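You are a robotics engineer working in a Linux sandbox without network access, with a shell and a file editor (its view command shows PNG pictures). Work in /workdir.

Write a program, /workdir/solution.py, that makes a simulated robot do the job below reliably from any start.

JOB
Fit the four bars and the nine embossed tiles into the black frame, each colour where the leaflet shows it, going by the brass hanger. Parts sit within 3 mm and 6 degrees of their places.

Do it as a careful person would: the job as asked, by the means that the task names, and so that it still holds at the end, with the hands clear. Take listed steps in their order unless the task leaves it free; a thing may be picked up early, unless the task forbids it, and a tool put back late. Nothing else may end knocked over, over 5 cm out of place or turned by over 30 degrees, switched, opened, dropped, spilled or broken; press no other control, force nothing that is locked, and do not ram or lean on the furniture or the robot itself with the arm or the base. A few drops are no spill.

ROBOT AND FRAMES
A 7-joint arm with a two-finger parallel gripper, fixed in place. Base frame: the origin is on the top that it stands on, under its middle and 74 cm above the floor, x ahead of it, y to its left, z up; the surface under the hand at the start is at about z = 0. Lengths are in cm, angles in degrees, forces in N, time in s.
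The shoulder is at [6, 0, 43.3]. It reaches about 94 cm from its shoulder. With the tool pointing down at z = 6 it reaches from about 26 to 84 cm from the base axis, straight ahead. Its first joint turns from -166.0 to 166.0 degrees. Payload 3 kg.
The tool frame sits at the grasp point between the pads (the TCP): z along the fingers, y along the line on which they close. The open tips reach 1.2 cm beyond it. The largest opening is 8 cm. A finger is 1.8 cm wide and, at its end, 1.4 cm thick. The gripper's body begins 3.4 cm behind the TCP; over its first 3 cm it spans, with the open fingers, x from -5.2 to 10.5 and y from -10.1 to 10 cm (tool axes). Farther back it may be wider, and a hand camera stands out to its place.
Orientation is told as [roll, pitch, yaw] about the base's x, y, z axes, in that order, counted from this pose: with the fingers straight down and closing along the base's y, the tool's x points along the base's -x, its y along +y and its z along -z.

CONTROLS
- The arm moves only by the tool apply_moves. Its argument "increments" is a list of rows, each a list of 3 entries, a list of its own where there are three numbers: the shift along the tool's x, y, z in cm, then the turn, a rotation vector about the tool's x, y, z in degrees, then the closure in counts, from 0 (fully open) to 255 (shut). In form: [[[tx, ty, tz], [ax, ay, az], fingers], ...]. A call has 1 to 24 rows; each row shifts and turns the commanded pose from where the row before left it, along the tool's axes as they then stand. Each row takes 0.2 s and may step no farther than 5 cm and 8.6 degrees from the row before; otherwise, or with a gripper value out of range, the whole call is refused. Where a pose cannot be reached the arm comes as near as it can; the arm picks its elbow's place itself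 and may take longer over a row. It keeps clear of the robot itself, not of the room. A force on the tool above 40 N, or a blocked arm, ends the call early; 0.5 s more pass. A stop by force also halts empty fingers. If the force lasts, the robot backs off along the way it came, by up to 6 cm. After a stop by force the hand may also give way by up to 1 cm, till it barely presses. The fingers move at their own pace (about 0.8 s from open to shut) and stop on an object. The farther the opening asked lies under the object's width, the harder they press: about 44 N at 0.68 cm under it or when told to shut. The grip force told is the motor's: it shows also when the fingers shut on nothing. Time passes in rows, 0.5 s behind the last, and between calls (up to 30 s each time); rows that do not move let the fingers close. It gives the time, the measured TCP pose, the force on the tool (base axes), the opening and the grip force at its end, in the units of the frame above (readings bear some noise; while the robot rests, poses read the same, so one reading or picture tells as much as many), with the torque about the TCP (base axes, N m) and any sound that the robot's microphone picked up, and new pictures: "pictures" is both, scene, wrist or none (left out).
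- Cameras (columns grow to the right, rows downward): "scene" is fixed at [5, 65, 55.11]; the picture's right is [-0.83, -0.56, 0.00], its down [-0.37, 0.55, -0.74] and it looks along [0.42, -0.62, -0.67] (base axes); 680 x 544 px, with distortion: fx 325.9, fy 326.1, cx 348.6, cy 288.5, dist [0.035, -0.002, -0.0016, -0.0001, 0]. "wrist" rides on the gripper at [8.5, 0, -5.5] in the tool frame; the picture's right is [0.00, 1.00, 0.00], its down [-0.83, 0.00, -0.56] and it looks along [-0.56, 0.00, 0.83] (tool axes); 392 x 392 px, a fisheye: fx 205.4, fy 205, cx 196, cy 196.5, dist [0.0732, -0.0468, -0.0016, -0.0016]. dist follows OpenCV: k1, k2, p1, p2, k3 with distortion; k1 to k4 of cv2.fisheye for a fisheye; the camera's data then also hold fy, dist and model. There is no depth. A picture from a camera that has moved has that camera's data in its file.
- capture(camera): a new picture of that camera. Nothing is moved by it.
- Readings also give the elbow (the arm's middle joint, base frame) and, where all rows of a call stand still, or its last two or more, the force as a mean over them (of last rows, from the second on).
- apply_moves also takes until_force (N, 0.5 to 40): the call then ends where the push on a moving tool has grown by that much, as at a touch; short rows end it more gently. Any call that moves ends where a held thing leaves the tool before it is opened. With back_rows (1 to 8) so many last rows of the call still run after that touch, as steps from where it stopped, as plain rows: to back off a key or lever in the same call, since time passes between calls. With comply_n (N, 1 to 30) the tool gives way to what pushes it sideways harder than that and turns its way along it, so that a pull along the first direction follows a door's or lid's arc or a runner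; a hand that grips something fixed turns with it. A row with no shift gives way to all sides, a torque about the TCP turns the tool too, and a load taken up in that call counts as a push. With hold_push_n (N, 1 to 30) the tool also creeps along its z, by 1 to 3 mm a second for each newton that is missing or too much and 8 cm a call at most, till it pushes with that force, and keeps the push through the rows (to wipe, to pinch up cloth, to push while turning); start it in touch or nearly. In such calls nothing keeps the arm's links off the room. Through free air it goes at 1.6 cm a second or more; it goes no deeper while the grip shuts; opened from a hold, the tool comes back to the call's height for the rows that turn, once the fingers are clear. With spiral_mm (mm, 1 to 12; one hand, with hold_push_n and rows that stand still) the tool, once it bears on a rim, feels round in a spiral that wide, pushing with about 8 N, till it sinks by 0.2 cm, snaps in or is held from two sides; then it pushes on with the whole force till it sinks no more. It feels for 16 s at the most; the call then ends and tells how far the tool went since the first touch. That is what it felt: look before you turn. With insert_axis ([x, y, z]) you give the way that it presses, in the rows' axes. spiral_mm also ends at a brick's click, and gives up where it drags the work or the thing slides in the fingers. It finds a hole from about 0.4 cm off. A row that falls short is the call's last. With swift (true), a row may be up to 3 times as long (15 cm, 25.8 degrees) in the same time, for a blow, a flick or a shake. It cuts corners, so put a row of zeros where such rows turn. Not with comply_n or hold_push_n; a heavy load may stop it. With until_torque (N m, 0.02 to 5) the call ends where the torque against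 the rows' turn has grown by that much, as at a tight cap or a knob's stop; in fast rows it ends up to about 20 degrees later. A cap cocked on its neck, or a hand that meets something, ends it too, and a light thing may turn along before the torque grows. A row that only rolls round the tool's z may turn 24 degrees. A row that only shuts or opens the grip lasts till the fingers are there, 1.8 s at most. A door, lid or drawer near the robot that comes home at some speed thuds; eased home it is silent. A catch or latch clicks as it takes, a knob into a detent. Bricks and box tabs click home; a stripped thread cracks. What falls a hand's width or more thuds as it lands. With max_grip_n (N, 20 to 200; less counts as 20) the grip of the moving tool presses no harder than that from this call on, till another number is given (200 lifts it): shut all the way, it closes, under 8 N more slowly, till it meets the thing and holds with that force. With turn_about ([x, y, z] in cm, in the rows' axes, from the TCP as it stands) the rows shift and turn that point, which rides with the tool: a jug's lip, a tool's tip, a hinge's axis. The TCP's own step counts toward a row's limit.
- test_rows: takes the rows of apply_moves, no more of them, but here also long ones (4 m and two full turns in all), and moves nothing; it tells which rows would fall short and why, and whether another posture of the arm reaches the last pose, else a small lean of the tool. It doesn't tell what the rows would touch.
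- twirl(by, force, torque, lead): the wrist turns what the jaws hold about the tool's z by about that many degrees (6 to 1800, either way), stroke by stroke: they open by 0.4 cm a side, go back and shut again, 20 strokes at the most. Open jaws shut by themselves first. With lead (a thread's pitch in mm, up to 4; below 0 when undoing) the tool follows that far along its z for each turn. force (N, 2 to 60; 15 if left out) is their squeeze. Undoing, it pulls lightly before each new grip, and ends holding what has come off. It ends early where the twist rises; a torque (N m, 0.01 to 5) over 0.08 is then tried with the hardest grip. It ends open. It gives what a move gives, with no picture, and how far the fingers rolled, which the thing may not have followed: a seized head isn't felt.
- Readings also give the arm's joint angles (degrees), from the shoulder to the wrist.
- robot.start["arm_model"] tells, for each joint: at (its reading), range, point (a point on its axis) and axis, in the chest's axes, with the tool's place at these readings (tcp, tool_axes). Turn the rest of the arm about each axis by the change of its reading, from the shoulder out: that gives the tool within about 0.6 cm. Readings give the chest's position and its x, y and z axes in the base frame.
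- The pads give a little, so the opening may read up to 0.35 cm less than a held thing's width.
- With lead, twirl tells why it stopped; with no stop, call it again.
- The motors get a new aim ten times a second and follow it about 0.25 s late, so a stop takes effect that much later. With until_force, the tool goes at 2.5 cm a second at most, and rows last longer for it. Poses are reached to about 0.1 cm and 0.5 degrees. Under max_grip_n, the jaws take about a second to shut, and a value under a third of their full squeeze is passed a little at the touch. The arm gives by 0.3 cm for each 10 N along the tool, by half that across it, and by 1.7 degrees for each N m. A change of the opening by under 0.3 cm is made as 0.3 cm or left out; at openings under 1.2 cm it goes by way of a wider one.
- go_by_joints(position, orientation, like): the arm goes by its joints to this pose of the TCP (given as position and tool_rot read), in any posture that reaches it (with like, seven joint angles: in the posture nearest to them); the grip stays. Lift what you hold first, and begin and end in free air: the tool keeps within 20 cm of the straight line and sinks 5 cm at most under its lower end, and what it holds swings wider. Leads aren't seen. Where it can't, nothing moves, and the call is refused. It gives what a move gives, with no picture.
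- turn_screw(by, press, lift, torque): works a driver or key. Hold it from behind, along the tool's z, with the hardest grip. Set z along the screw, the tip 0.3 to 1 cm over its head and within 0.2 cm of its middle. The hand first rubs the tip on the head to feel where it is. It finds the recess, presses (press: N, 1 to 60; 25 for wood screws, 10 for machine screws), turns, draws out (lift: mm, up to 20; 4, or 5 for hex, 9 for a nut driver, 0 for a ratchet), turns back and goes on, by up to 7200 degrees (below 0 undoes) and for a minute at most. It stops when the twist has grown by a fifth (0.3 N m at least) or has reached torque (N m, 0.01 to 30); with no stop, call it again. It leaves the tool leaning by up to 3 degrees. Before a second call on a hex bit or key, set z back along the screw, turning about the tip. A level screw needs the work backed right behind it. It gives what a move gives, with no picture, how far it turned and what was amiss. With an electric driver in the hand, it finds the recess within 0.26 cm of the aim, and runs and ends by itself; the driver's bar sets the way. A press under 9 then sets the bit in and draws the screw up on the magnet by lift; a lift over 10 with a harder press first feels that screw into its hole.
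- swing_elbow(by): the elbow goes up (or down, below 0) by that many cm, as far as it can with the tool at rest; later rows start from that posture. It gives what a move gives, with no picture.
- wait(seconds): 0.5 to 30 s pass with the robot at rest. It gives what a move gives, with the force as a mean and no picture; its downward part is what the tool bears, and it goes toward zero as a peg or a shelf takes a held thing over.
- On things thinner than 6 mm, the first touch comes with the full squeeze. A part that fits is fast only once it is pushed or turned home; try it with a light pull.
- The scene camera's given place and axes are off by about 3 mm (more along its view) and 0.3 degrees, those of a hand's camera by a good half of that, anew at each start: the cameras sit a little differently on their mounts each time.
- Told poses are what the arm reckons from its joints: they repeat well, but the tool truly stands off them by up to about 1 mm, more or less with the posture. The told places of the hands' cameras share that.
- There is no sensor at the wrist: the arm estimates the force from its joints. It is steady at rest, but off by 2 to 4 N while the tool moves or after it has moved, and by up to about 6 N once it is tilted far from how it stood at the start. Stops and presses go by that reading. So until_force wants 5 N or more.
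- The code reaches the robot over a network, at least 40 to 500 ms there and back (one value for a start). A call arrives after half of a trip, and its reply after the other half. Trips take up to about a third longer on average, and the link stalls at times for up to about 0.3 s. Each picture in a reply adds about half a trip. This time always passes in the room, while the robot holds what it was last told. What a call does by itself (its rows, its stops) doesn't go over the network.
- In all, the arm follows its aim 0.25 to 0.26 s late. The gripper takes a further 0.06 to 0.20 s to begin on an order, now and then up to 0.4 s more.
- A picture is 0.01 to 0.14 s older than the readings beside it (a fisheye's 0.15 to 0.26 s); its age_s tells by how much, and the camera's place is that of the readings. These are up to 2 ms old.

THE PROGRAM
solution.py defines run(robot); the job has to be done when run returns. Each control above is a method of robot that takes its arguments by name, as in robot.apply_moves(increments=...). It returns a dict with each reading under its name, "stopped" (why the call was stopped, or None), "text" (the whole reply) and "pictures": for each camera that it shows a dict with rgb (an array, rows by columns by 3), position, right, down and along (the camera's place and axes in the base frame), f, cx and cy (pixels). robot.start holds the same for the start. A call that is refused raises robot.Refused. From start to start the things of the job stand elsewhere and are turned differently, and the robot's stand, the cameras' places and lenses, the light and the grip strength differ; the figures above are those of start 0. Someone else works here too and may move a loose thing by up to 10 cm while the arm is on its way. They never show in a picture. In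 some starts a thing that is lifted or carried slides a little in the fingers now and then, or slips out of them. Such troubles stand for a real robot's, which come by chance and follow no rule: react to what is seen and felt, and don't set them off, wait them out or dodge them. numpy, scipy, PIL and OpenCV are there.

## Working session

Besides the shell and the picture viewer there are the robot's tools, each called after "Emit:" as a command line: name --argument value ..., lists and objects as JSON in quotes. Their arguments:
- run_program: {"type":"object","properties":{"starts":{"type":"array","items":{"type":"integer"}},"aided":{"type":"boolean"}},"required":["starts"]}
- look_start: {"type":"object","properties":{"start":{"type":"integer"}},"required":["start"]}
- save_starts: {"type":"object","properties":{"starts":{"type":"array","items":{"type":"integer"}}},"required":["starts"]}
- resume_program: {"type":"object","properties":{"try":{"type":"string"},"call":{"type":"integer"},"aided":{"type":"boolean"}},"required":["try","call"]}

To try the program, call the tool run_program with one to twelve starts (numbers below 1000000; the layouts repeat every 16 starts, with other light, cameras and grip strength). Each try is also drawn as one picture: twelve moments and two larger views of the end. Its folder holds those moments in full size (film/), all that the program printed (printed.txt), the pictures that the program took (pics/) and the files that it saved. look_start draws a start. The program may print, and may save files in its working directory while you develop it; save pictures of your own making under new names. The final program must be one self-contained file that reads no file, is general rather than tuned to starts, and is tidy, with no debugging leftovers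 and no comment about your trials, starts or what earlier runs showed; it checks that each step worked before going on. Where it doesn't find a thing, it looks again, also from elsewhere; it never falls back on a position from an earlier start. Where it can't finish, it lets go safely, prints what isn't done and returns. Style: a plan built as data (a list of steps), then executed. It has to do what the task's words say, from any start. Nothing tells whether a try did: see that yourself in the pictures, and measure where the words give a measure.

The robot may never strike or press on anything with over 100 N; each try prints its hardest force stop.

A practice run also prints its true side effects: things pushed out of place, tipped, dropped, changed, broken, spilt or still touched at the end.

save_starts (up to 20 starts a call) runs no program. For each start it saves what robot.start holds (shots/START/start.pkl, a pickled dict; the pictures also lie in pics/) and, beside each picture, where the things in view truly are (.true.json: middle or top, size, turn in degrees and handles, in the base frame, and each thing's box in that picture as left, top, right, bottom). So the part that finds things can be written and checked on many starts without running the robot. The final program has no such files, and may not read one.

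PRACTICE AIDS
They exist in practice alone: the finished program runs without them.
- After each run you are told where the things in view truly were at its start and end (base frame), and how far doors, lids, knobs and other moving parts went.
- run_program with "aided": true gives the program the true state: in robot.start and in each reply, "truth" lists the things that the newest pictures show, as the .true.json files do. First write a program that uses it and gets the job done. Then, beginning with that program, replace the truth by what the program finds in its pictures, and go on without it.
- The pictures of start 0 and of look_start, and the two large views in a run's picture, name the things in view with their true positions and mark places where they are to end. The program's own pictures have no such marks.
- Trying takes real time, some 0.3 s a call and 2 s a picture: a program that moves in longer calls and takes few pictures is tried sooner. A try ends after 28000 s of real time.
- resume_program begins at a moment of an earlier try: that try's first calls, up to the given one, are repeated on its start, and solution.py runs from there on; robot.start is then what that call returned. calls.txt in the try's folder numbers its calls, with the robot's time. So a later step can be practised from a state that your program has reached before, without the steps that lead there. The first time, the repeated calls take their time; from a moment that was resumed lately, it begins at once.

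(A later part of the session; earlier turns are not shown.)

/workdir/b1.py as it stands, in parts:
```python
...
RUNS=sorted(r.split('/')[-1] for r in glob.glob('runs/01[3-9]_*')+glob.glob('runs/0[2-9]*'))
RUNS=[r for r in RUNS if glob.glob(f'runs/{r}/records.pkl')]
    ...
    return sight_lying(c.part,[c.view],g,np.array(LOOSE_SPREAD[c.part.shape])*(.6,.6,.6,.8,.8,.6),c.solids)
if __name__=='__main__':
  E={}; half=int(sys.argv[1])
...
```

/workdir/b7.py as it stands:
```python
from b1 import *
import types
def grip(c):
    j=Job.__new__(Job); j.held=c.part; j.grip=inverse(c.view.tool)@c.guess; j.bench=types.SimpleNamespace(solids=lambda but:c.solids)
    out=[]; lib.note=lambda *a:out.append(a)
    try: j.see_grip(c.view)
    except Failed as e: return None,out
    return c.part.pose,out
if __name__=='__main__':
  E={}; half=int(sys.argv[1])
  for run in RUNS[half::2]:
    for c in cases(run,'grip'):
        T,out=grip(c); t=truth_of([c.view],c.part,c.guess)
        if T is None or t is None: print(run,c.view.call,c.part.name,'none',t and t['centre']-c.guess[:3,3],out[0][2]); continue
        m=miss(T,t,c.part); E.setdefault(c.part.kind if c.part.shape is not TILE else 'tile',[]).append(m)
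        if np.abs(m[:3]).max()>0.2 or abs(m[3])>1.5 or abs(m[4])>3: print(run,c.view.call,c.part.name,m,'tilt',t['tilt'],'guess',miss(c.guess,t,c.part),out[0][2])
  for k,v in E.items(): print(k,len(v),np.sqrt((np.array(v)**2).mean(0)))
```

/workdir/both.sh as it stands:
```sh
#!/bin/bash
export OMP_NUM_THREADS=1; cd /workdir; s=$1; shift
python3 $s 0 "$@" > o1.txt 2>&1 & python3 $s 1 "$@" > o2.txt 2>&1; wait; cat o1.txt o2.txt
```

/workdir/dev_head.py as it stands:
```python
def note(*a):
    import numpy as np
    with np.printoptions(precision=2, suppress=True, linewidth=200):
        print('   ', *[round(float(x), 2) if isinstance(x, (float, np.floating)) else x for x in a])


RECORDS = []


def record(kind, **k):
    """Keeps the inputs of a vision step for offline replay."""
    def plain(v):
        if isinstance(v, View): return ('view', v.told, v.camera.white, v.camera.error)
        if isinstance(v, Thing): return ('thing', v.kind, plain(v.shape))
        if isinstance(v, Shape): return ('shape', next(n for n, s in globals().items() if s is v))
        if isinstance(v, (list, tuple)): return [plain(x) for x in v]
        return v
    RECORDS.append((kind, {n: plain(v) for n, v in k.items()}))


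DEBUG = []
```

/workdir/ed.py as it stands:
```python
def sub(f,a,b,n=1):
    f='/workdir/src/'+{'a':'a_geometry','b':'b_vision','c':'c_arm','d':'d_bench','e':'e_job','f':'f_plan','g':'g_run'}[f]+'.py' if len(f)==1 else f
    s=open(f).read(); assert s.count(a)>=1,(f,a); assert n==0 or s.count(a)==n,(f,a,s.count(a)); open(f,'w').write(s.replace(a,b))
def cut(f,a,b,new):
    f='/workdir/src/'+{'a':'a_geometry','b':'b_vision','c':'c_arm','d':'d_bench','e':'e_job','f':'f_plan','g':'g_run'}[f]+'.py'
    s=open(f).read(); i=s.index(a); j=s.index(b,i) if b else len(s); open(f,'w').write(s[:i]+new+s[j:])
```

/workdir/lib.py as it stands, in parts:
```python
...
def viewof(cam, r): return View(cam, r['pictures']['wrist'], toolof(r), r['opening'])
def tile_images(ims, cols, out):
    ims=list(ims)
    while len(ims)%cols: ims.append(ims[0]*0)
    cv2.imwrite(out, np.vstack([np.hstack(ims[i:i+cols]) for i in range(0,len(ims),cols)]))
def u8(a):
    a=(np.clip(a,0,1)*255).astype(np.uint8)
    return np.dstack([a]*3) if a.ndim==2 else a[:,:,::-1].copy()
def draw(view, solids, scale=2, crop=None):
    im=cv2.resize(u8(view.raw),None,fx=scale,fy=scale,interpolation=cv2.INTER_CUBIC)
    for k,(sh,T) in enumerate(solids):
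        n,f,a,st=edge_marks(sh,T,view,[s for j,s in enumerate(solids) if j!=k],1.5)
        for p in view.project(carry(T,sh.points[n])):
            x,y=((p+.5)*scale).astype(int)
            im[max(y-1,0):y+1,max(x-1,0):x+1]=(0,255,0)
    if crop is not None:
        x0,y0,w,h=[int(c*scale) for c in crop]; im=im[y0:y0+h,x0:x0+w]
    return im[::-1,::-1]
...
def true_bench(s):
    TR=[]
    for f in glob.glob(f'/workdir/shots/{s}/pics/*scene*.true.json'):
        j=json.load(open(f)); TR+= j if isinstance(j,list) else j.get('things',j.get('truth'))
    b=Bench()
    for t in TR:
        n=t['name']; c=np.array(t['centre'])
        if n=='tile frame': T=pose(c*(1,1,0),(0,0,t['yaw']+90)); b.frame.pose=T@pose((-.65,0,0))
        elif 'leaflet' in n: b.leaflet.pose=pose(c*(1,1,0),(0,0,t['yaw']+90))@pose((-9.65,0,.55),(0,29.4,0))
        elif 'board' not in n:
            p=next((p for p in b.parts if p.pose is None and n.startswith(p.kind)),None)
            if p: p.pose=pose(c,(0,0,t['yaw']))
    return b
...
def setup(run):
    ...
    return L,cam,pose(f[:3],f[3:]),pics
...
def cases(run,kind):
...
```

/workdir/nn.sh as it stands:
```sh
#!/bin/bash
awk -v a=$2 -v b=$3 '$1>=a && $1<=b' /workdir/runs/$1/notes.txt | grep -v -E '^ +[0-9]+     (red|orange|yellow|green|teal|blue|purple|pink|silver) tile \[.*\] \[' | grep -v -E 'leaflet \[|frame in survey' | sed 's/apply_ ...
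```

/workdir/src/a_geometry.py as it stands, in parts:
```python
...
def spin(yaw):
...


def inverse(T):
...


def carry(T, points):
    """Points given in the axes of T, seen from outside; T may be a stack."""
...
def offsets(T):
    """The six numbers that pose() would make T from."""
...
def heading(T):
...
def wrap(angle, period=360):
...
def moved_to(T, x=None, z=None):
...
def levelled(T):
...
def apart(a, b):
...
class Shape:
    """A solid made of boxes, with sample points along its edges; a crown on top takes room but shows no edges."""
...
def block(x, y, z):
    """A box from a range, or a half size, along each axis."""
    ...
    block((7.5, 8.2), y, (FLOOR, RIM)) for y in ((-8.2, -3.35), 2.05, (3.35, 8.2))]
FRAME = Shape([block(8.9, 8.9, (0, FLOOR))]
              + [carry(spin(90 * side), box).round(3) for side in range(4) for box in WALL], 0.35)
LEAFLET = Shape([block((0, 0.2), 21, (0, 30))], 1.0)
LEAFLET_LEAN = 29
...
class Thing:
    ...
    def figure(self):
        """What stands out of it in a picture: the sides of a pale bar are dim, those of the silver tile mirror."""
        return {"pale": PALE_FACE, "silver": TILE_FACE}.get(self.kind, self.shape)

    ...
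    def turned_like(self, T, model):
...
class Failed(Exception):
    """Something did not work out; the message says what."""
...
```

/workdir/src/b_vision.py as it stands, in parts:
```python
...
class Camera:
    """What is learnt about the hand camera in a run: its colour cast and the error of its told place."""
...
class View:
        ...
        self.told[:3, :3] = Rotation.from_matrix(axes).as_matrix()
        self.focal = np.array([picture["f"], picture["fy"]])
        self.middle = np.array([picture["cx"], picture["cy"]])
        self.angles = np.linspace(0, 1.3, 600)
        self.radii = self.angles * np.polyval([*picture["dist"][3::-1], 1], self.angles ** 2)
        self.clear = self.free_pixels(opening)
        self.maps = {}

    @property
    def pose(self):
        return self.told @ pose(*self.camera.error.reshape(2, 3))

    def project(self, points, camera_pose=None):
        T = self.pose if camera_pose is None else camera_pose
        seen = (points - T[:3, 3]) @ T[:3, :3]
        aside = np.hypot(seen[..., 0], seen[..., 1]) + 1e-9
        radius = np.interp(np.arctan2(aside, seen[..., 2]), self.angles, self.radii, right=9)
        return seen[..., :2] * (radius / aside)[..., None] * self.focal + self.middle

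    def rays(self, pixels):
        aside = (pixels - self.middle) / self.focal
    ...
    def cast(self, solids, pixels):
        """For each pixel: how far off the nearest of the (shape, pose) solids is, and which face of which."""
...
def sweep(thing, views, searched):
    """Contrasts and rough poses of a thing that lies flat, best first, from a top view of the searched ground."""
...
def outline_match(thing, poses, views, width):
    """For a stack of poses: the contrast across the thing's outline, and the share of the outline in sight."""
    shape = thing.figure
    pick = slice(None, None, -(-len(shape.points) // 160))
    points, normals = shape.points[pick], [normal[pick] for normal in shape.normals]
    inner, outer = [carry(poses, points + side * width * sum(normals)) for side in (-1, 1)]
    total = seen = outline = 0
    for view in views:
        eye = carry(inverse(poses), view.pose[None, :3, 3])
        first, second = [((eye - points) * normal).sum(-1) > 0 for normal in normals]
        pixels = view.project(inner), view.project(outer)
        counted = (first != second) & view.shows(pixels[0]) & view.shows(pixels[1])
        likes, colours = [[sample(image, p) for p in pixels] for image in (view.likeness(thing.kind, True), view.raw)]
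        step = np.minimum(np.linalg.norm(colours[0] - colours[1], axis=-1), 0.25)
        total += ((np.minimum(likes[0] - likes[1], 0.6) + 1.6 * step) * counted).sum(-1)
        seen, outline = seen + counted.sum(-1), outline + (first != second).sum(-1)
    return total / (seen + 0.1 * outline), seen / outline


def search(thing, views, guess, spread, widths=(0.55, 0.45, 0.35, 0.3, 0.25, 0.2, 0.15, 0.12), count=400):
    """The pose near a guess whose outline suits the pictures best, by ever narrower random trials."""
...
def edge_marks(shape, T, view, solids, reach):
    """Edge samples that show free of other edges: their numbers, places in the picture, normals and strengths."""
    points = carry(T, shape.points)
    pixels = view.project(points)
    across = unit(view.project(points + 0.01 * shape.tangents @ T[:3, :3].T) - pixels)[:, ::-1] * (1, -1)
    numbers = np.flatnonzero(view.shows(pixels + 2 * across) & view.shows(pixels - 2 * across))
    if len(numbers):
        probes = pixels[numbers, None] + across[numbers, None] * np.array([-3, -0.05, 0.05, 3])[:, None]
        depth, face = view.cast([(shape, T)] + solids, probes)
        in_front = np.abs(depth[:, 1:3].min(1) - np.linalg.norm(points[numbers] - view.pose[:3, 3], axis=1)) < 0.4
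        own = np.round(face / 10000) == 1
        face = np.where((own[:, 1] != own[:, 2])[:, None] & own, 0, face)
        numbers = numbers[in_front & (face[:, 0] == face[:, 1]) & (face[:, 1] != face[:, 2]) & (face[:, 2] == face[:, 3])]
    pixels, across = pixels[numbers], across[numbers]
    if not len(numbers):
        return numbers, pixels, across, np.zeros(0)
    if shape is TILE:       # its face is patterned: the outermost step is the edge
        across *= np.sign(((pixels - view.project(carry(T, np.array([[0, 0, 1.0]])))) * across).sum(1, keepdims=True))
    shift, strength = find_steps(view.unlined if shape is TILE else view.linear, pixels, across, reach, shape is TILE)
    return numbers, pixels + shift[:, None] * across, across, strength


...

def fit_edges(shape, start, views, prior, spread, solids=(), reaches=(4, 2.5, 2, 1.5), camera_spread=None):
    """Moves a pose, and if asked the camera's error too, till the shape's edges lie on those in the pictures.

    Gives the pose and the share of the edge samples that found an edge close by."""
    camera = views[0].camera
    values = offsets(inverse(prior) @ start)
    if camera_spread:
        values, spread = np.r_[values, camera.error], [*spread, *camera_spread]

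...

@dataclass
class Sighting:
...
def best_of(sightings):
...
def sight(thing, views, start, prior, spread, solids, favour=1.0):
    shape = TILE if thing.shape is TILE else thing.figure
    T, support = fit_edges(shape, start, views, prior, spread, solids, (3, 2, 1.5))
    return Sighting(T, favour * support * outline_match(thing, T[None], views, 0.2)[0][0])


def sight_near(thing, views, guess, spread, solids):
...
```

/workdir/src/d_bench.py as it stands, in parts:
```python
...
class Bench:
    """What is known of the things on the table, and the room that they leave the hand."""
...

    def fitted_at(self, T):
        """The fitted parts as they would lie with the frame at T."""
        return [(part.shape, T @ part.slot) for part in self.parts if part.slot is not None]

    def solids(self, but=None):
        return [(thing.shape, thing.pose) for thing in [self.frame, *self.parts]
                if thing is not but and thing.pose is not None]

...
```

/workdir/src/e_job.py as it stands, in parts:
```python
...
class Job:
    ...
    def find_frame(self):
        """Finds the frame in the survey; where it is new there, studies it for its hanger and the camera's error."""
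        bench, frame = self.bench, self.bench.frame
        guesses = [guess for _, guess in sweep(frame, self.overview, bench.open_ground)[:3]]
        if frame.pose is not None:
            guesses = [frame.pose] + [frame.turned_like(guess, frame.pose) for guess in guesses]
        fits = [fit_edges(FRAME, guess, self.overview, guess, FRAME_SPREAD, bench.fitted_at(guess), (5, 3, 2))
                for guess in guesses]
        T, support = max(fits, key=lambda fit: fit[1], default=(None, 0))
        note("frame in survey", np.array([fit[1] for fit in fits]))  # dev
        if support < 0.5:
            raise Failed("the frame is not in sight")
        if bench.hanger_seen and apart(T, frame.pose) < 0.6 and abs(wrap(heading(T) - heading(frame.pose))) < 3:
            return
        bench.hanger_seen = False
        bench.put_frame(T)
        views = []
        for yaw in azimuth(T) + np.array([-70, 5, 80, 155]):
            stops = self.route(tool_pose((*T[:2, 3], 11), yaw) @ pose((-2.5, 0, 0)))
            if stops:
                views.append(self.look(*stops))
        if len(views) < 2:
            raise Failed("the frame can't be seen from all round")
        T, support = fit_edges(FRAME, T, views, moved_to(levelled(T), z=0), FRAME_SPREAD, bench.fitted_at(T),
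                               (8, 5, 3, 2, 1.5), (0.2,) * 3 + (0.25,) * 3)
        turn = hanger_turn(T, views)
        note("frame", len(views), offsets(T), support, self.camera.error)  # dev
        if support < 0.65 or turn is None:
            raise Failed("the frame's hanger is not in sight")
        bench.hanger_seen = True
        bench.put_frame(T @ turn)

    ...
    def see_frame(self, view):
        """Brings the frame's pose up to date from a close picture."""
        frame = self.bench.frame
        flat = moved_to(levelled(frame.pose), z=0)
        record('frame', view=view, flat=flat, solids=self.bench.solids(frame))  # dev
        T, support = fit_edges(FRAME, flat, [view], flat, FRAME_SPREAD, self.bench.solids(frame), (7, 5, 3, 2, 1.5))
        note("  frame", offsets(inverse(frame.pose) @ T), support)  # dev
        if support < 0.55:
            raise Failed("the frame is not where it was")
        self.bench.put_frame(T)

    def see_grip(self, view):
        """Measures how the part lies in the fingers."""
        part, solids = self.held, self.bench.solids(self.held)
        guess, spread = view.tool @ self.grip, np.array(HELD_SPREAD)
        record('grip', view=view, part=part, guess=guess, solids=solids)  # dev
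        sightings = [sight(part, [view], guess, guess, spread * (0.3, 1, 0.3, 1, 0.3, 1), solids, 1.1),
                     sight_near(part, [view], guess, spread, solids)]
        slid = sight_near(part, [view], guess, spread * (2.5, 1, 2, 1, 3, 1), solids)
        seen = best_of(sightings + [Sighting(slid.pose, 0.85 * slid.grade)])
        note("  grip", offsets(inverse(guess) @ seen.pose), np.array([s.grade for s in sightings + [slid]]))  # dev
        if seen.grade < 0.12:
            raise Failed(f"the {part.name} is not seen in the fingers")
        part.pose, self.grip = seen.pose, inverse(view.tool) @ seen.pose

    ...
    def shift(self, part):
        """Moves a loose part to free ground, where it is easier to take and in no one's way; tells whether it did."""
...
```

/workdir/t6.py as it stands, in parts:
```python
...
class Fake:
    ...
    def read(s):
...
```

View /workdir/m.png

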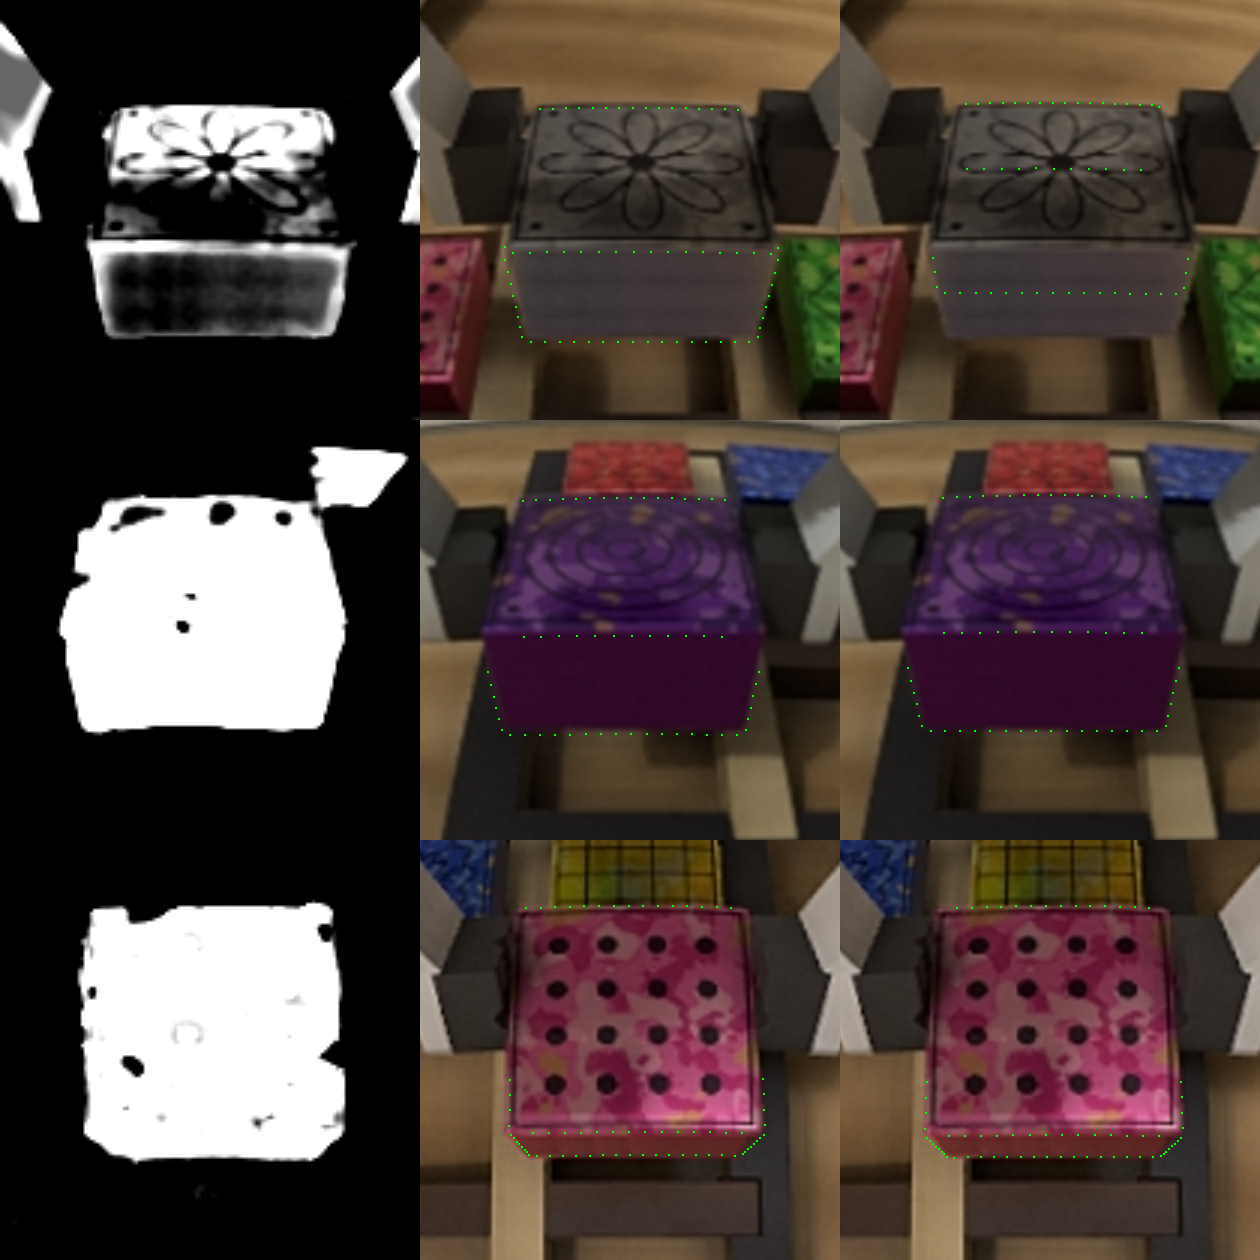

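```bash
cd /workdir && python3 - <<'EOF'
from ed import *
cut('e','        sightings = [sight(part, [view], guess, guess, spread * (0.3','        if seen.grade < 0.12','''        sightings = [sight(part, [view], guess, guess, spread * (0.3, 1, 0.3, 1, 0.3, 1), solids)]
        for wider, favour in ((1, 0.82), ((2.5, 1, 2, 1, 3, 1), 0.6)):      # it may have slid, a little or a lot
            slid = sight_near(part, [view], guess, spread * wider, solids)
            sightings.append(Sighting(slid.pose, favour * slid.grade))
        seen = best_of(sightings)
        note("  grip", offsets(inverse(guess) @ seen.pose), np.array([s.grade for s in sightings]))  # dev
''')
EOF
cat > b9.py <<'EOF'
from b1 import *
def sup2(T,v,solids):
    n,f,a,st=edge_marks(FRAME,T,v,solids,1.5)
    miss=((v.project(carry(T,FRAME.points[n]))-f)*a).sum(1)
    ok=(np.abs(miss)<.8)&(st>.25)
    px=v.project(carry(T,FRAME.points[n]))
    d,face=v.cast([(FRAME,T)]+solids,px[:,None]+a[:,None]*np.array([-1,1])[:,None]); own=np.round(face/10000)==1
    sil=own[:,0]!=own[:,1]
    return len(n),ok.sum()/(len(n)+5),sil.sum(),ok[sil].sum()/(sil.sum()+5)
half=int(sys.argv[1]); R=[]; rng=np.random.default_rng(0); W=[]
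for run in RUNS[half::2]:
    for c in cases(run,'frame'):
        v=c.view; T,s=fit_edges(FRAME,c.flat,[v],c.flat,FRAME_SPREAD,c.solids,(7,5,3,2,1.5))
        t=[t for t in v.truth if t['name']=='tile frame']
        if not t: continue
        Tt=pose(np.array(t[0]['centre'])*(1,1,0),(0,0,t[0]['yaw']+90))@pose((-.65,0,0))
        e=np.r_[(T-Tt)[:2,3],wrap(heading(T)-heading(Tt))]; r=sup2(T,v,c.solids); R.append(np.r_[e,r])
        if s<.58 or r[3]<.6 or abs(e[:2]).max()>.3: print(run,v.call,e,np.array(r))
        a=rng.uniform(0,6.3); D=pose(np.array([np.cos(a),np.sin(a),0])*rng.uniform(.7,6))@c.flat@spin(rng.normal()*4); so=[(sh,D@inverse(c.flat)@S if apart(S,c.flat)<9 else S) for sh,S in c.solids]
        U,s=fit_edges(FRAME,D,[v],D,FRAME_SPREAD,so,(7,5,3,2,1.5))
        if apart(U,T)>.3: W.append(sup2(U,v,so))
R=np.array(R); W=np.array(W); print(len(R),np.sqrt((R[:,:3]**2).mean(0))); print('right',np.percentile(R[:,4],[0,2,10,50]),np.percentile(R[:,6],[0,2,10,50])); print('wrong',len(W),np.percentile(W[:,1],[50,90,98,100]),np.percentile(W[:,3],[50,90,98,100]))
EOF
./both.sh b7.py | grep -v ' pale bar'; ./both.sh b9.py
```

```text
013_start13 200 green tile [ 0.22  0.   -0.07 -0.56 -0.31] tilt 1 guess [ 0.1   0.01 -0.08 -0.3  -0.9 ] [0.72 0.59 0.43]
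013_start2 357 orange tile [ 0.2  -0.04 -0.05 -0.87  0.3 ] tilt 0 guess [ 0.07 -0.03 -0.14 -1.    0.14] [0.69 0.58 0.43]
014_start1 195 blue tile [ 0.1   0.2  -0.02  0.15 -0.53] tilt 1 guess [ 0.04  0.17  0.01 -0.03 -0.59] [0.7  0.57 0.42]
014_start1 308 purple tile [ 0.13  0.02  0.02 -0.62 -4.09] tilt 5 guess [ 0.1  -0.04  0.01 -0.53 -4.79] [0.51 0.43 0.31]
014_start4 490 teal tile [ 0.19 -0.02 -0.13  0.01 -3.49] tilt 8 guess [-0.22 -0.11 -0.63 -0.4  -7.9 ] [0.04 0.31 0.22]
014_start4 504 teal tile [ 0.29 -0.07 -0.62 -0.17 -7.41] tilt 8 guess [ 0.33 -0.02 -0.75  0.2  -7.85] [0.62 0.52 0.38]
dark 10 [0.08 0.05 0.05 0.43 0.4 ]
pale 11 [0.14 0.04 0.06 0.34 0.43]
tile 55 [0.12 0.06 0.1  0.5  1.45]
013_start14 200 green tile [0.23 0.   0.1  0.3  0.24] tilt 0 guess [0.1  0.   0.   0.35 0.28] [0.43 0.35 0.36]
013_start5 410 orange tile [ 0.01  0.18 -0.07 -1.79 -2.29] tilt 3 guess [ 0.   -0.01 -0.17 -1.55 -2.69] [0.66 0.54 0.39]
014_start3 229 pink tile [-0.05  0.01 -0.31  0.31 -6.48] tilt 10 guess [ 0.32 -0.   -0.57  0.39 -9.9 ] [0.38 0.44 0.4 ]
014_start3 302 teal tile [-0.24  0.09  0.06  0.36  0.71] tilt 0 guess [-0.3   0.   -0.05  0.17  0.48] [0.62 0.5  0.37]
014_start6 482 orange tile [-0.28  0.   -0.07 -0.21 -1.47] tilt 2 guess [-0.2  -0.07 -0.2  -0.3  -1.36] [0.57 0.47 0.38]
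014_start8 523 orange tile [-0.23  0.01  0.02  0.52 -1.94] tilt 3 guess [-0.14  0.01 -0.15  0.3  -2.59] [0.64 0.57 0.42]
dark 10 [0.06 0.07 0.04 0.39 0.61]
pale 10 [0.08 0.06 0.04 0.28 0.4 ]
tile 57 [0.11 0.07 0.08 0.45 1.18]
013_start13 200 [ 0.27 -0.02 -0.35] [234.     0.55 131.     0.82]
013_start2 357 [0.45 0.03 0.17] [199.     0.59 137.     0.85]
013_start2 368 [ 0.38  0.05 -0.56] [215.     0.54 165.     0.69]
014_start1 218 [ 0.04 -0.04  0.02] [229.     0.57 152.     0.69]
014_start1 308 [ 0.09  0.01 -0.39] [218.     0.58 127.     0.67]
014_start4 156 [-0.03  0.07 -1.44] [120.     0.51  79.     0.49]
014_start4 184 [-0.02  0.08 -1.3 ] [111.     0.51  76.     0.49]
014_start4 213 [-0.05  0.05 -1.41] [115.     0.51  79.     0.5 ]
014_start4 405 [ 0.23 -0.15 -0.83] [217.     0.53 119.     0.84]
014_start4 436 [ 0.23 -0.14 -0.86] [219.     0.54 119.     0.86]
014_start4 609 [ 0.28 -0.12 -0.72] [185.     0.59 125.     0.86]
014_start7 495 [ 0.31 -0.07  0.03] [204.     0.6  141.     0.85]
014_start7 506 [ 0.29 -0.04 -0.65] [214.     0.55 165.     0.71]
153 [0.11 0.07 0.44]
right [0.51 0.53 0.7  0.91] [0.49 0.62 0.78 0.92]
wrong 151 [0.25 0.52 0.64 0.85] [0.27 0.52 0.72 0.82]
013_start5 330 [ 0.16  0.05 -0.15] [215.     0.52 120.     0.8 ]
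014_start6 205 [ 1.   -0.01 -0.32] [161.     0.62  90.     0.87]
014_start6 220 [ 1.96  0.02 -0.37] [181.     0.61 113.     0.78]
014_start6 234 [ 1.91  0.03 -0.34] [151.     0.74 113.     0.8 ]
014_start6 248 [ 1.92  0.11 -0.29] [148.     0.77 108.     0.85]
014_start6 262 [ 1.84  0.07 -0.23] [147.     0.75 107.     0.82]
014_start8 215 [-0.14  0.08 -1.12] [123.     0.52  83.     0.5 ]
014_start8 361 [ 0.17 -0.1   0.09] [214.     0.53 116.     0.85]
014_start8 391 [ 0.29 -0.06 -0.07] [230.     0.53 127.     0.83]
014_start8 420 [ 0.29 -0.05  0.06] [224.     0.52 124.     0.81]
014_start8 449 [ 0.28 -0.07  0.06] [225.     0.54 126.     0.84]
152 [0.33 0.06 0.32]
right [0.52 0.53 0.8  0.91] [0.5  0.77 0.81 0.92]
wrong 147 [0.22 0.49 0.63 0.9 ] [0.23 0.54 0.7  0.9 ]
```

```bash
cd /workdir && cat > b10.py <<'EOF'
from b1 import *
def ftruth(v):
    t=[t for t in v.truth if t['name']=='tile frame'][0]
    return pose(np.array(t['centre'])*(1,1,0),(0,0,t['yaw']+90))@pose((-.65,0,0))
def show(v,T,solids):
    im=cv2.resize(u8(v.raw**.7),None,fx=2.6,fy=2.6,interpolation=cv2.INTER_CUBIC)
    n,f,a,st=edge_marks(FRAME,T,v,solids,1.5); px=v.project(carry(T,FRAME.points[n])); ok=(np.abs(((px-f)*a).sum(1))<.8)&(st>.25)
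    for p,o in zip(px,ok):
        x,y=((p+.5)*2.6).astype(int); im[max(y-1,0):y+2,max(x-1,0):x+2]=(0,255,0) if o else (0,0,255)
    return im[130:900,130:890][::-1,::-1]
if __name__=='__main__':
  ims=[]
  for a in sys.argv[1:]:
    r,cs=a.split(':'); cs=list(map(int,cs.split(',')))
    for c in cases(r,'frame'):
        if c.view.call in cs:
            v=c.view; Tt=ftruth(v)
            for g in (c.flat,Tt):
                so=[(sh,g@inverse(c.flat)@S if apart(S,c.flat)<9 and S[2,3]<2 else S) for sh,S in c.solids]
                T,s=fit_edges(FRAME,g,[v],g,FRAME_SPREAD,so,(7,5,3,2,1.5) if g is c.flat else (2,1.5)); print(r,v.call,'guess',offsets(g)-offsets(Tt),'fit',offsets(T)-offsets(Tt),s); ims.append(show(v,T,so))
  tile_images(ims,2,'m.png')
EOF
python3 b10.py 014_start6:205 014_start8:391; ./nn.sh 014_start6 180 225
```

```text
014_start6 205 guess [ 0.16 -0.16  0.    0.    0.   -0.41] fit [ 1.   -0.01 -0.    0.03 -0.   -0.32] 0.6204819277108434
014_start6 205 guess [0. 0. 0. 0. 0. 0.] fit [-0.12  0.   -0.   -0.01  0.   -0.31] 0.7712418300653595
014_start8 391 guess [-0.05 -0.04  0.    0.    0.    0.1 ] fit [ 0.29 -0.06 -0.03  0.02 -0.01 -0.07] 0.5319148936170213
014_start8 391 guess [0. 0. 0. 0. 0. 0.] fit [-0.02 -0.06 -0.03  0.02 -0.02 -0.03] 0.5355648535564853
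 181 frame [-0.08 -0.11 0.01 0. 0.01 -0.14] 0.93
 181 seat red tile [-0.08 -0.11 -0.04 0.08 -0.31 -0.36] 0.88
 183 yellow tile [ -0.53 0. 1.3 0. -26. 0. ] 5.4 0.5 329.9
 185 seen [ 0.24 0.01 0. -0. -0. -1.63] 0.0 0.92 [ 82. 36. -27. 168. 56. 3. 92.]
 194 grip [ 0.01 0.08 0.18 -0.27 -1.02 -0.18] [0.58 0.52 0.52]
 194 frame [ 0.1 0. 0.01 0. -0.01 0.07] 0.66
 202 in (-1, 1) 0.6 0.03 [-1. 0.8 0.3]
 205 frame [ 0.84 0.16 0. 0.03 -0.02 0.09] 0.62
 205 seat yellow tile [-0.05 0.01 0.07 -0.2 -2.86 0.6 ] 0.5
 208 ## 208 touch 20
 208 press yellow tile -0.03
 211 blue tile [0. 0. 1.6 0. 0. 0. ] 5.4 0.9 380.5
 212 seen [ 0.1 -0.01 -0. 0. 0. -1.09] 0.0 1.25 [ 33. 22. 3. 171. 5. -13. 34.]
 220 grip [ 0.1 0.06 0.04 0.34 -0.31 -0.29] [0.72 0.66 0.66]
 220 frame [ 0.96 0.04 -0. 0. 0.03 -0.05] 0.59
```

View /workdir/m.png

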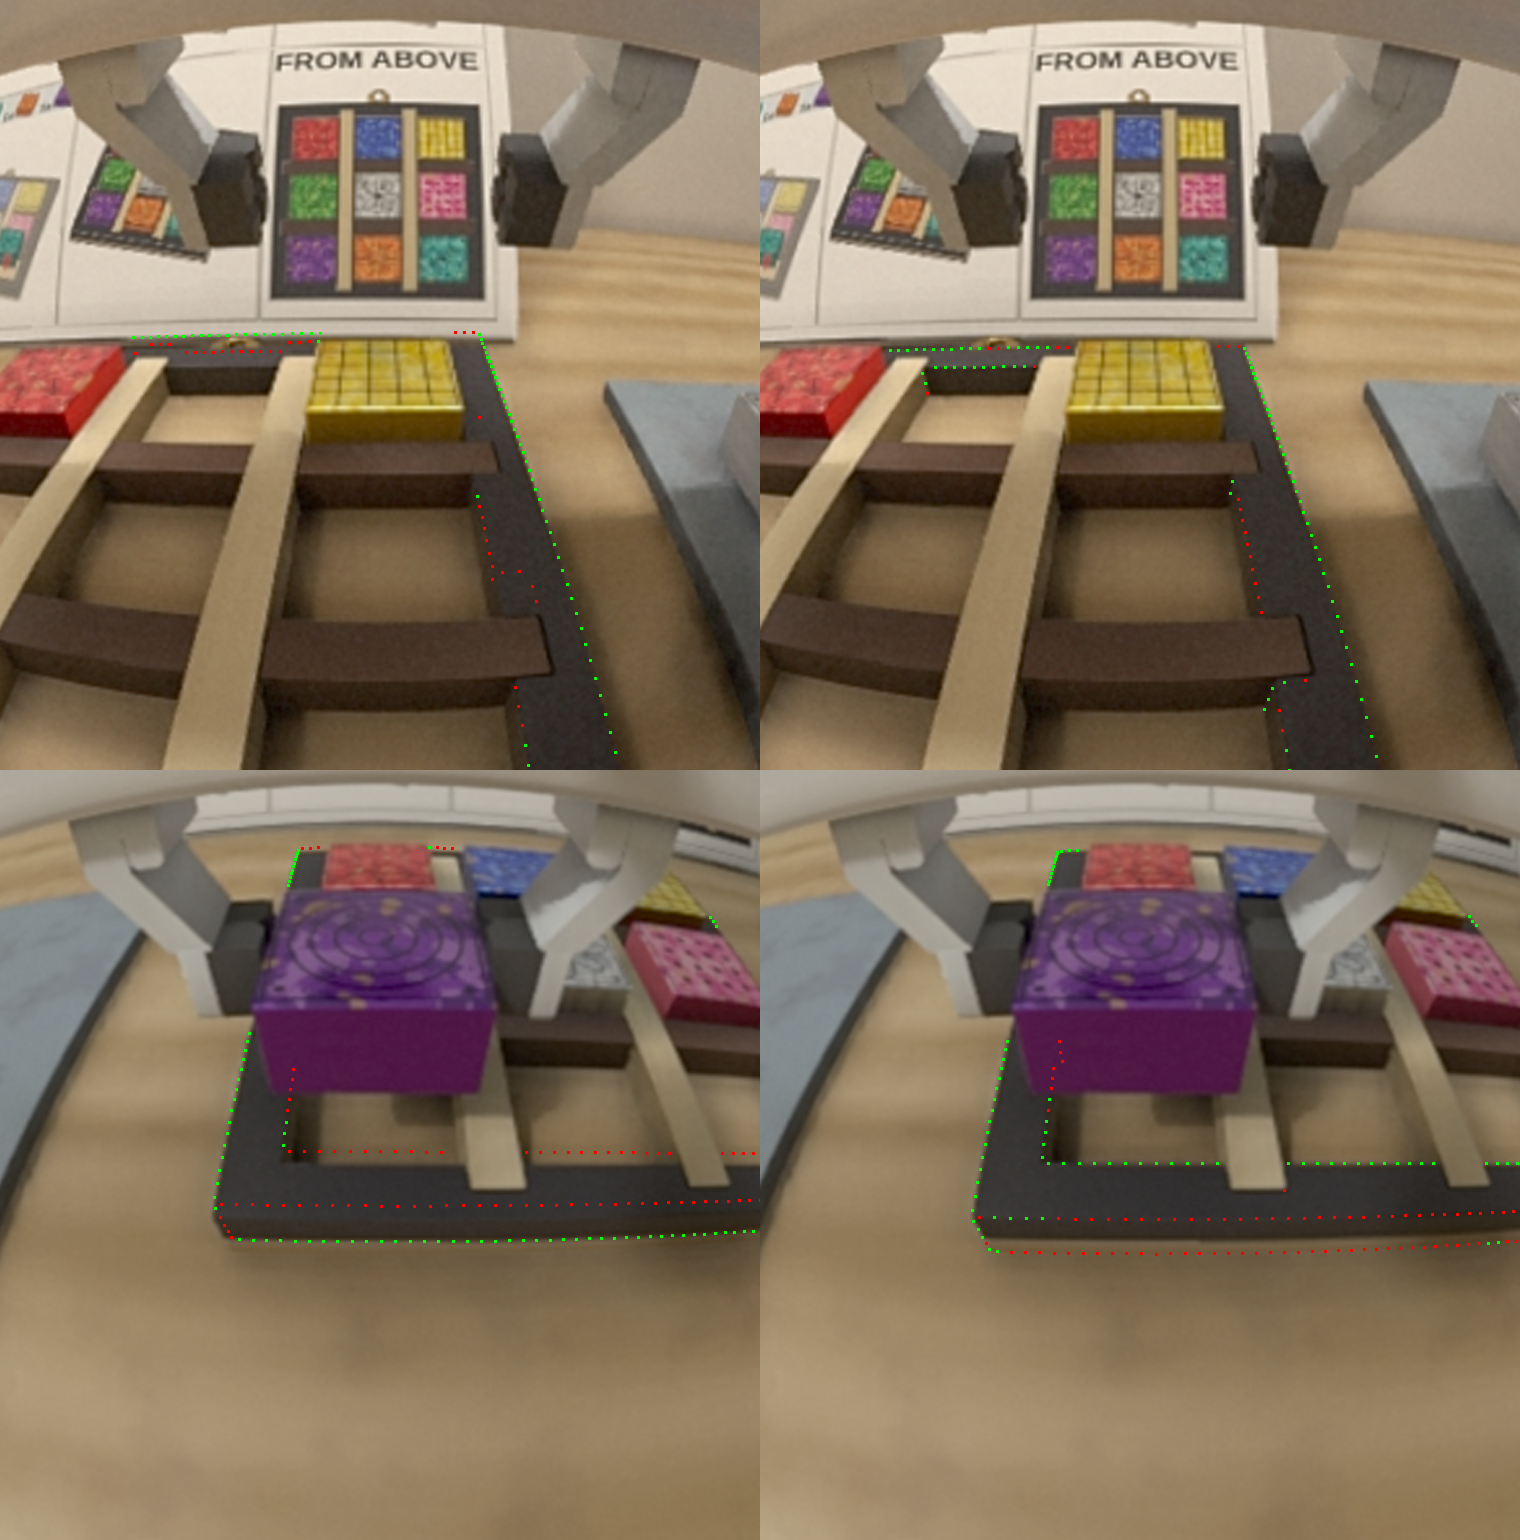

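```bash
cd /workdir && python3 - <<'EOF'
from ed import *
cut('a','FRAME = Shape(','LEAFLET = ','''FRAME_WALLS = Shape([carry(spin(90 * side), box).round(3) for side in range(4) for box in WALL], 0.35)
FRAME = Shape([block(8.9, 8.9, (0, FLOOR)), *FRAME_WALLS.boxes], 0.35)
''')
sub('a','''        """What stands out of it in a picture: the sides of a pale bar are dim, those of the silver tile mirror."""
        return {"pale": PALE_FACE, "silver": TILE_FACE}.get(self.kind, self.shape)''','''        """What stands out of it in a picture: a pale bar's sides are dim, and the frame's floor is like the table."""
        return {PALE_BAR: PALE_FACE, FRAME: FRAME_WALLS}.get(self.shape, self.shape)''')
sub('b','''    shape = thing.figure
''','''    shape = TILE_FACE if thing.kind == "silver" else thing.figure      # its sides mirror what lies round it
''')
sub('b','''    shape = TILE if thing.shape is TILE else thing.figure
    T, support = fit_edges(shape, start,''','''    T, support = fit_edges(thing.figure, start,''')
cut('b','def fit_edges','@dataclass','''def fit_edges(shape, start, views, prior, spread, solids=(), reaches=(4, 2.5, 2, 1.5), riders=(), camera_spread=None):
    """Moves a pose, and if asked the camera's error too, till the shape's edges lie on those in the pictures.
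    Riders are parts that go along with it. Gives the pose and the share of the samples that found an edge close by."""
    camera = views[0].camera
    values = offsets(inverse(prior) @ start)
    if camera_spread:
        values, spread = np.r_[values, camera.error], [*spread, *camera_spread]

    def marks_in(view, T):
        marks = [edge_marks(shape, T, view, [*solids, *((part.shape, T @ part.slot) for part in riders)], reach)]
        for part in riders:
            if part.shape is not TILE:      # tiles have too much play to tell
                others = [(shape, T), *solids, *((other.shape, T @ other.slot) for other in riders if other is not part)]
                points, *rest = edge_marks(part.figure, T @ part.slot, view, others, reach)
                marks.append((carry(part.slot, points), *rest))
        return [np.concatenate(column) for column in zip(*marks)]

    def misses(values):
        T = prior @ pose(values[:3], values[3:6])
        if camera_spread:
            camera.error = values[6:]
        return np.concatenate([((view.project(carry(T, points)) - found) * across).sum(1)
                               for view, (points, found, across, _) in zip(views, marks)])

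    for reach in reaches:
        marks = [marks_in(view, prior @ pose(values[:3], values[3:6])) for view in views]
        strength = np.concatenate([mark[3] for mark in marks])
        miss = misses(values)
        slopes = np.array([(misses(values + step) - miss) / 0.01 for step in 0.01 * np.diag(spread)])
        change = np.zeros(len(values))
        for leeway in np.geomspace(reach, reach / 5, 8):
            weighted = slopes * strength ** 2 / (1 + ((miss + change @ slopes) / leeway) ** 2)
            change = -np.linalg.solve(weighted @ slopes.T + 0.5 * np.eye(len(values)),
                                      weighted @ miss + 0.5 * values / spread)
        values = values + change * spread
        miss = misses(values)
    return prior @ pose(values[:3], values[3:6]), np.sum((np.abs(miss) < 0.8) & (strength > 0.25)) / (len(miss) + 5)


''')
sub('b','''"""Edge samples that show free of other edges: their numbers, places in the picture, normals and strengths."""''','''"""Edge samples that show free of other edges, and where, in which direction and how plainly they are found."""''')
sub('b','''        return numbers, pixels, across, np.zeros(0)''','''        return shape.points[numbers], pixels, across, np.zeros(0)''')
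sub('b','''    return numbers, pixels + shift[:, None] * across, across, strength''','''    return shape.points[numbers], pixels + shift[:, None] * across, across, strength''')
cut('d','    def fitted_at','    def solids','''    @property
    def fitted(self):
        return [part for part in self.parts if part.slot is not None]

''')
sub('e','''fit_edges(FRAME, guess, self.overview, guess, FRAME_SPREAD, bench.fitted_at(guess), (5, 3, 2))
                for guess in guesses]''','''fit_edges(FRAME_WALLS, guess, self.overview, guess, FRAME_SPREAD, (), (5, 3, 2), bench.fitted)
                for guess in guesses]''')
sub('e','''fit_edges(FRAME, T, views, moved_to(levelled(T), z=0), FRAME_SPREAD, bench.fitted_at(T),
                               (8, 5, 3, 2, 1.5), (0.2,) * 3 + (0.25,) * 3)''','''fit_edges(FRAME_WALLS, T, views, moved_to(levelled(T), z=0), FRAME_SPREAD, (),
                               (8, 5, 3, 2, 1.5), bench.fitted, (0.2,) * 3 + (0.25,) * 3)''')
cut('e','''        frame = self.bench.frame
        flat = moved_to''','        note("  frame"','''        frame, fitted = self.bench.frame, self.bench.fitted
        flat = moved_to(levelled(frame.pose), z=0)
        loose = [(part.shape, part.pose) for part in self.bench.parts if part.slot is None and part.pose is not None]
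        record('frame', view=view, flat=flat, solids=self.bench.solids(frame))  # dev
        T, support = max((fit_edges(FRAME_WALLS, flat, [view], flat, FRAME_SPREAD, loose, reaches, fitted)
                          for reaches in ((3, 2, 1.5), (7, 5, 3, 2, 1.5))), key=lambda fit: fit[1])
''')
sub('lib.py','view.project(carry(T,sh.points[n]))','view.project(carry(T,n))')
EOF
cat > b9.py <<'EOF'
from b10 import *
import types
def frame(c,flat):
    j=Job.__new__(Job); j.bench=b=Bench(); b.parts=[]; b.frame.pose=flat
    for sh,S in c.solids:
        p=Thing({DARK_BAR:'dark',PALE_BAR:'pale'}.get(sh,'red'),sh,S); l=inverse(c.flat)@S
        if abs(l[:2,3]).max()<6 and l[2,3]<1.85: p.slot=l
        b.parts.append(p)
    out=[]; lib.note=lambda *a:out.append(a)
    try: j.see_frame(c.view)
    except Failed: pass
    return flat@pose(*out[0][1].reshape(2,3)),out[0][2]
half=int(sys.argv[1]); R=[]; rng=np.random.default_rng(0); W=[]; ok=0
for run in RUNS[half::2]:
    for c in cases(run,'frame'):
        v=c.view
        if not [t for t in v.truth if t['name']=='tile frame']: continue
        Tt=ftruth(v); 
        if apart(c.flat,Tt)>.8: continue
        T,s=frame(c,c.flat)
        e=np.r_[(T-Tt)[:2,3],wrap(heading(T)-heading(Tt)),s]; R.append(e)
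        if s<.62 or abs(e[:2]).max()>.2 or abs(e[2])>1: print(run,v.call,e)
        a=rng.uniform(0,6.3); d=rng.uniform(.5,1.5) if rng.random()<.5 else rng.uniform(1.5,7); D=pose(np.array([np.cos(a),np.sin(a),0])*d)@c.flat@spin(rng.normal()*3)
        U,s=frame(c,D)
        if apart(U,T)>.3: W.append(s)
        else: ok+=1
R=np.array(R); W=np.array(W); print(len(R),np.sqrt((R[:,:3]**2).mean(0))); print('right',np.percentile(R[:,3],[0,2,10,50])); print('recovered',ok,'wrong',len(W),np.percentile(W,[50,90,98,100]))
EOF
time ./both.sh b9.py
```

```text
014_start4 405 [ 0.03 -0.2  -0.95  0.9 ]
153 [0.08 0.08 0.4 ]
right [0.7  0.79 0.85 0.91]
recovered 16 wrong 137 [0.28 0.58 0.65 0.71]
148 [0.08 0.06 0.31]
right [0.72 0.82 0.86 0.92]
recovered 12 wrong 136 [0.3  0.6  0.7  0.76]
real	3m28.803s
user	6m46.277s
sys	0m1.350s
```

```bash
cd /workdir && python3 - <<'EOF'
from ed import *
sub('e','''        if support < 0.55:
            raise Failed("the frame is not where it was")''','''        if support < 0.66:
            raise Failed("the frame is not where it was")''')
EOF
cat > b11.py <<'EOF'
from b10 import *
import types
half=int(sys.argv[1])
for run in RUNS[half::2]:
    L,cam0,F,pics=setup(run); cam=Camera(); cam.white=cam0.white
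    j=Job.__new__(Job); j.bench=b=Bench(); j.camera=cam; j.overview=[viewof(cam,L[i][2]) for i in pics[:4]]
    k=int(re.search(r'frame (\d) \[',open(f'runs/{run}/notes.txt').read())[1]); st=[viewof(cam,L[i][2]) for i in pics[4:4+k]]
    j.route=lambda g:[g] if st else None; j.look=lambda *a:st.pop(0)
    out=[]; lib.note=lambda *a:out.append(a); v=types.SimpleNamespace(truth=L[pics[4]][2]['truth']); Tt=ftruth(v)
    j.find_frame(); print(run,out[0][1],offsets(inverse(Tt)@b.frame.pose),'%.2f'%out[-1][3],cam.error,cam0.error)
    for n,c in enumerate(cases(run,'survey')):
        if n and n%2:
            b=Bench()
            for p,s in zip(b.parts,c.slots): p.slot=s
            gs=[c.frame]+[g for _,g in sweep(b.frame,c.views,b.open_ground)[:3]]
            print('    ',len(b.fitted),[(round(apart(g,c.frame),1),round(float(fit_edges(FRAME_WALLS,g,c.views,g,FRAME_SPREAD,(),(5,3,2),b.fitted)[1]),2)) for g in [b.frame.turned_like(g,c.frame) for g in gs]])
EOF
time ./both.sh b11.py | sed 's/np.float64//g'
```

```text
013_start13 [0.97 0.34 0.31] [-0.01 -0.08  0.    0.06 -0.03  0.36] 0.95 [ 0.06 -0.09  0.04  0.07  0.26  0.14] [ 0.06 -0.09  0.04  0.06  0.25  0.15]
     7 [((0.0), 0.95), ((0.3), 0.95), ((62.2), 0.31), ((16.3), 0.21)]
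013_start2 [0.93 0.28 0.35] [ 0.13  0.02  0.    0.03  0.04 -0.47] 0.98 [ 0.23  0.1   0.31 -0.1   0.14  0.08] [ 0.24  0.11  0.3  -0.1   0.12  0.06]
     8 [((0.0), 0.84), ((0.1), 0.84), ((11.1), 0.39), ((5.6), 0.55)]
014_start1 [0.85 0.33 0.4 ] [ 0.13  0.03  0.   -0.1  -0.08 -0.64] 0.96 [ 0.19 -0.28 -0.05 -0.17  0.06  0.07] [ 0.18 -0.27 -0.06 -0.17  0.09  0.06]
     5 [((0.0), 0.93), ((0.3), 0.93), ((5.4), 0.55), ((5.6), 0.57)]
014_start4 [0.84 0.34 0.32] [ 0.06 -0.05  0.   -0.   -0.01 -0.36] 0.97 [-0.09  0.05  0.32 -0.2  -0.03  0.05] [-0.09  0.06  0.32 -0.18 -0.03  0.03]
     2 [((0.0), 0.78), ((0.1), 0.78), ((60.7), 0.37), ((11.0), 0.4)]
     5 [((0.0), 0.8), ((0.1), 0.8), ((60.5), 0.24), ((11.0), 0.36)]
     10 [((0.0), 0.85), ((0.1), 0.85), ((61.3), 0.28), ((11.3), 0.5)]
     10 [((0.0), 0.84), ((0.1), 0.84), ((11.2), 0.48), ((61.5), 0.28)]
     12 [((0.0), 0.88), ((0.1), 0.88), ((5.2), 0.43), ((61.3), 0.33)]
014_start7 [0.92 0.28 0.33] [ 0.02 -0.05 -0.    0.01 -0.04 -0.57] 0.98 [ 0.02  0.04 -0.05 -0.1   0.1   0.04] [ 0.02  0.05 -0.06 -0.1   0.09  0.04]
     1 [((0.0), 0.93), ((0.2), 0.93), ((5.7), 0.42), ((16.4), 0.3)]
     2 [((0.0), 0.93), ((0.1), 0.93), ((16.4), 0.22), ((5.7), 0.56)]
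     2 [((0.0), 0.94), ((0.1), 0.94), ((16.4), 0.23), ((17.7), 0.21)]
     2 [((0.0), 0.93), ((0.1), 0.93), ((16.4), 0.26), ((10.7), 0.41)]
     7 [((0.0), 0.9), ((0.2), 0.9), ((16.7), 0.17), ((10.7), 0.32)]
013_start14 [0.94 0.38 0.27] [ 0.14  0.05 -0.   -0.   -0.18  0.44] 0.98 [ 0.19  0.08  0.04  0.02  0.01 -0.08] [ 0.2   0.09  0.04  0.04  0.   -0.07]
     9 [((0.0), 0.92), ((0.2), 0.92), ((5.3), 0.44), ((10.9), 0.46)]
     11 [((0.0), 0.94), ((0.2), 0.94), ((5.4), 0.42), ((11.1), 0.57)]
013_start5 [0.91 0.3  0.24] [-0.05  0.11 -0.   -0.02  0.06 -0.44] 0.97 [ 0.08  0.   -0.16 -0.17  0.24  0.08] [ 0.08  0.01 -0.17 -0.18  0.22  0.09]
     0 [((0.0), 0.88), ((0.2), 0.88), ((16.1), 0.31), ((17.0), 0.29)]
     10 [((0.0), 0.91), ((0.2), 0.91), ((5.4), 0.39), ((17.0), 0.16)]
014_start3 [0.95 0.37 0.25] [ 0.03  0.07  0.01 -0.01 -0.03 -0.13] 0.98 [ 0.04 -0.15  0.13 -0.12  0.14  0.1 ] [ 0.04 -0.14  0.13 -0.1   0.15  0.1 ]
014_start6 [0.94 0.43 0.31] [-0.05  0.01 -0.   -0.05  0.08  0.27] 0.98 [-0.   -0.03 -0.24 -0.12  0.13  0.1 ] [ 0.   -0.04 -0.24 -0.13  0.12  0.09]
     1 [((0.0), 0.93), ((0.1), 0.93), ((5.8), 0.4), ((10.5), 0.51)]
     3 [((0.0), 0.94), ((0.2), 0.94), ((5.4), 0.65), ((10.4), 0.52)]
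     7 [((0.0), 0.93), ((0.1), 0.93), ((5.5), 0.6), ((10.7), 0.41)]
014_start8 [0.92 0.38 0.17] [-0.1  -0.04  0.    0.05  0.1  -0.07] 0.97 [-0.07 -0.02 -0.02  0.05 -0.02  0.02] [-0.07 -0.01 -0.02  0.06 -0.01  0.02]
     0 [((0.0), 0.9), ((0.3), 0.9), ((34.8), 0.21), ((16.4), 0.42)]
     0 [((0.0), 0.92), ((0.3), 0.92), ((35.0), 0.17), ((16.0), 0.39)]
     2 [((0.0), 0.95), ((0.3), 0.95), ((5.8), 0.62), ((5.8), 0.57)]
     10 [((0.0), 0.9), ((0.1), 0.9), ((5.7), 0.56), ((5.3), 0.3)]
     10 [((0.0), 0.92), ((0.1), 0.92), ((5.7), 0.56), ((11.2), 0.43)]
real	1m27.978s
user	2m43.118s
sys	0m1.494s
```

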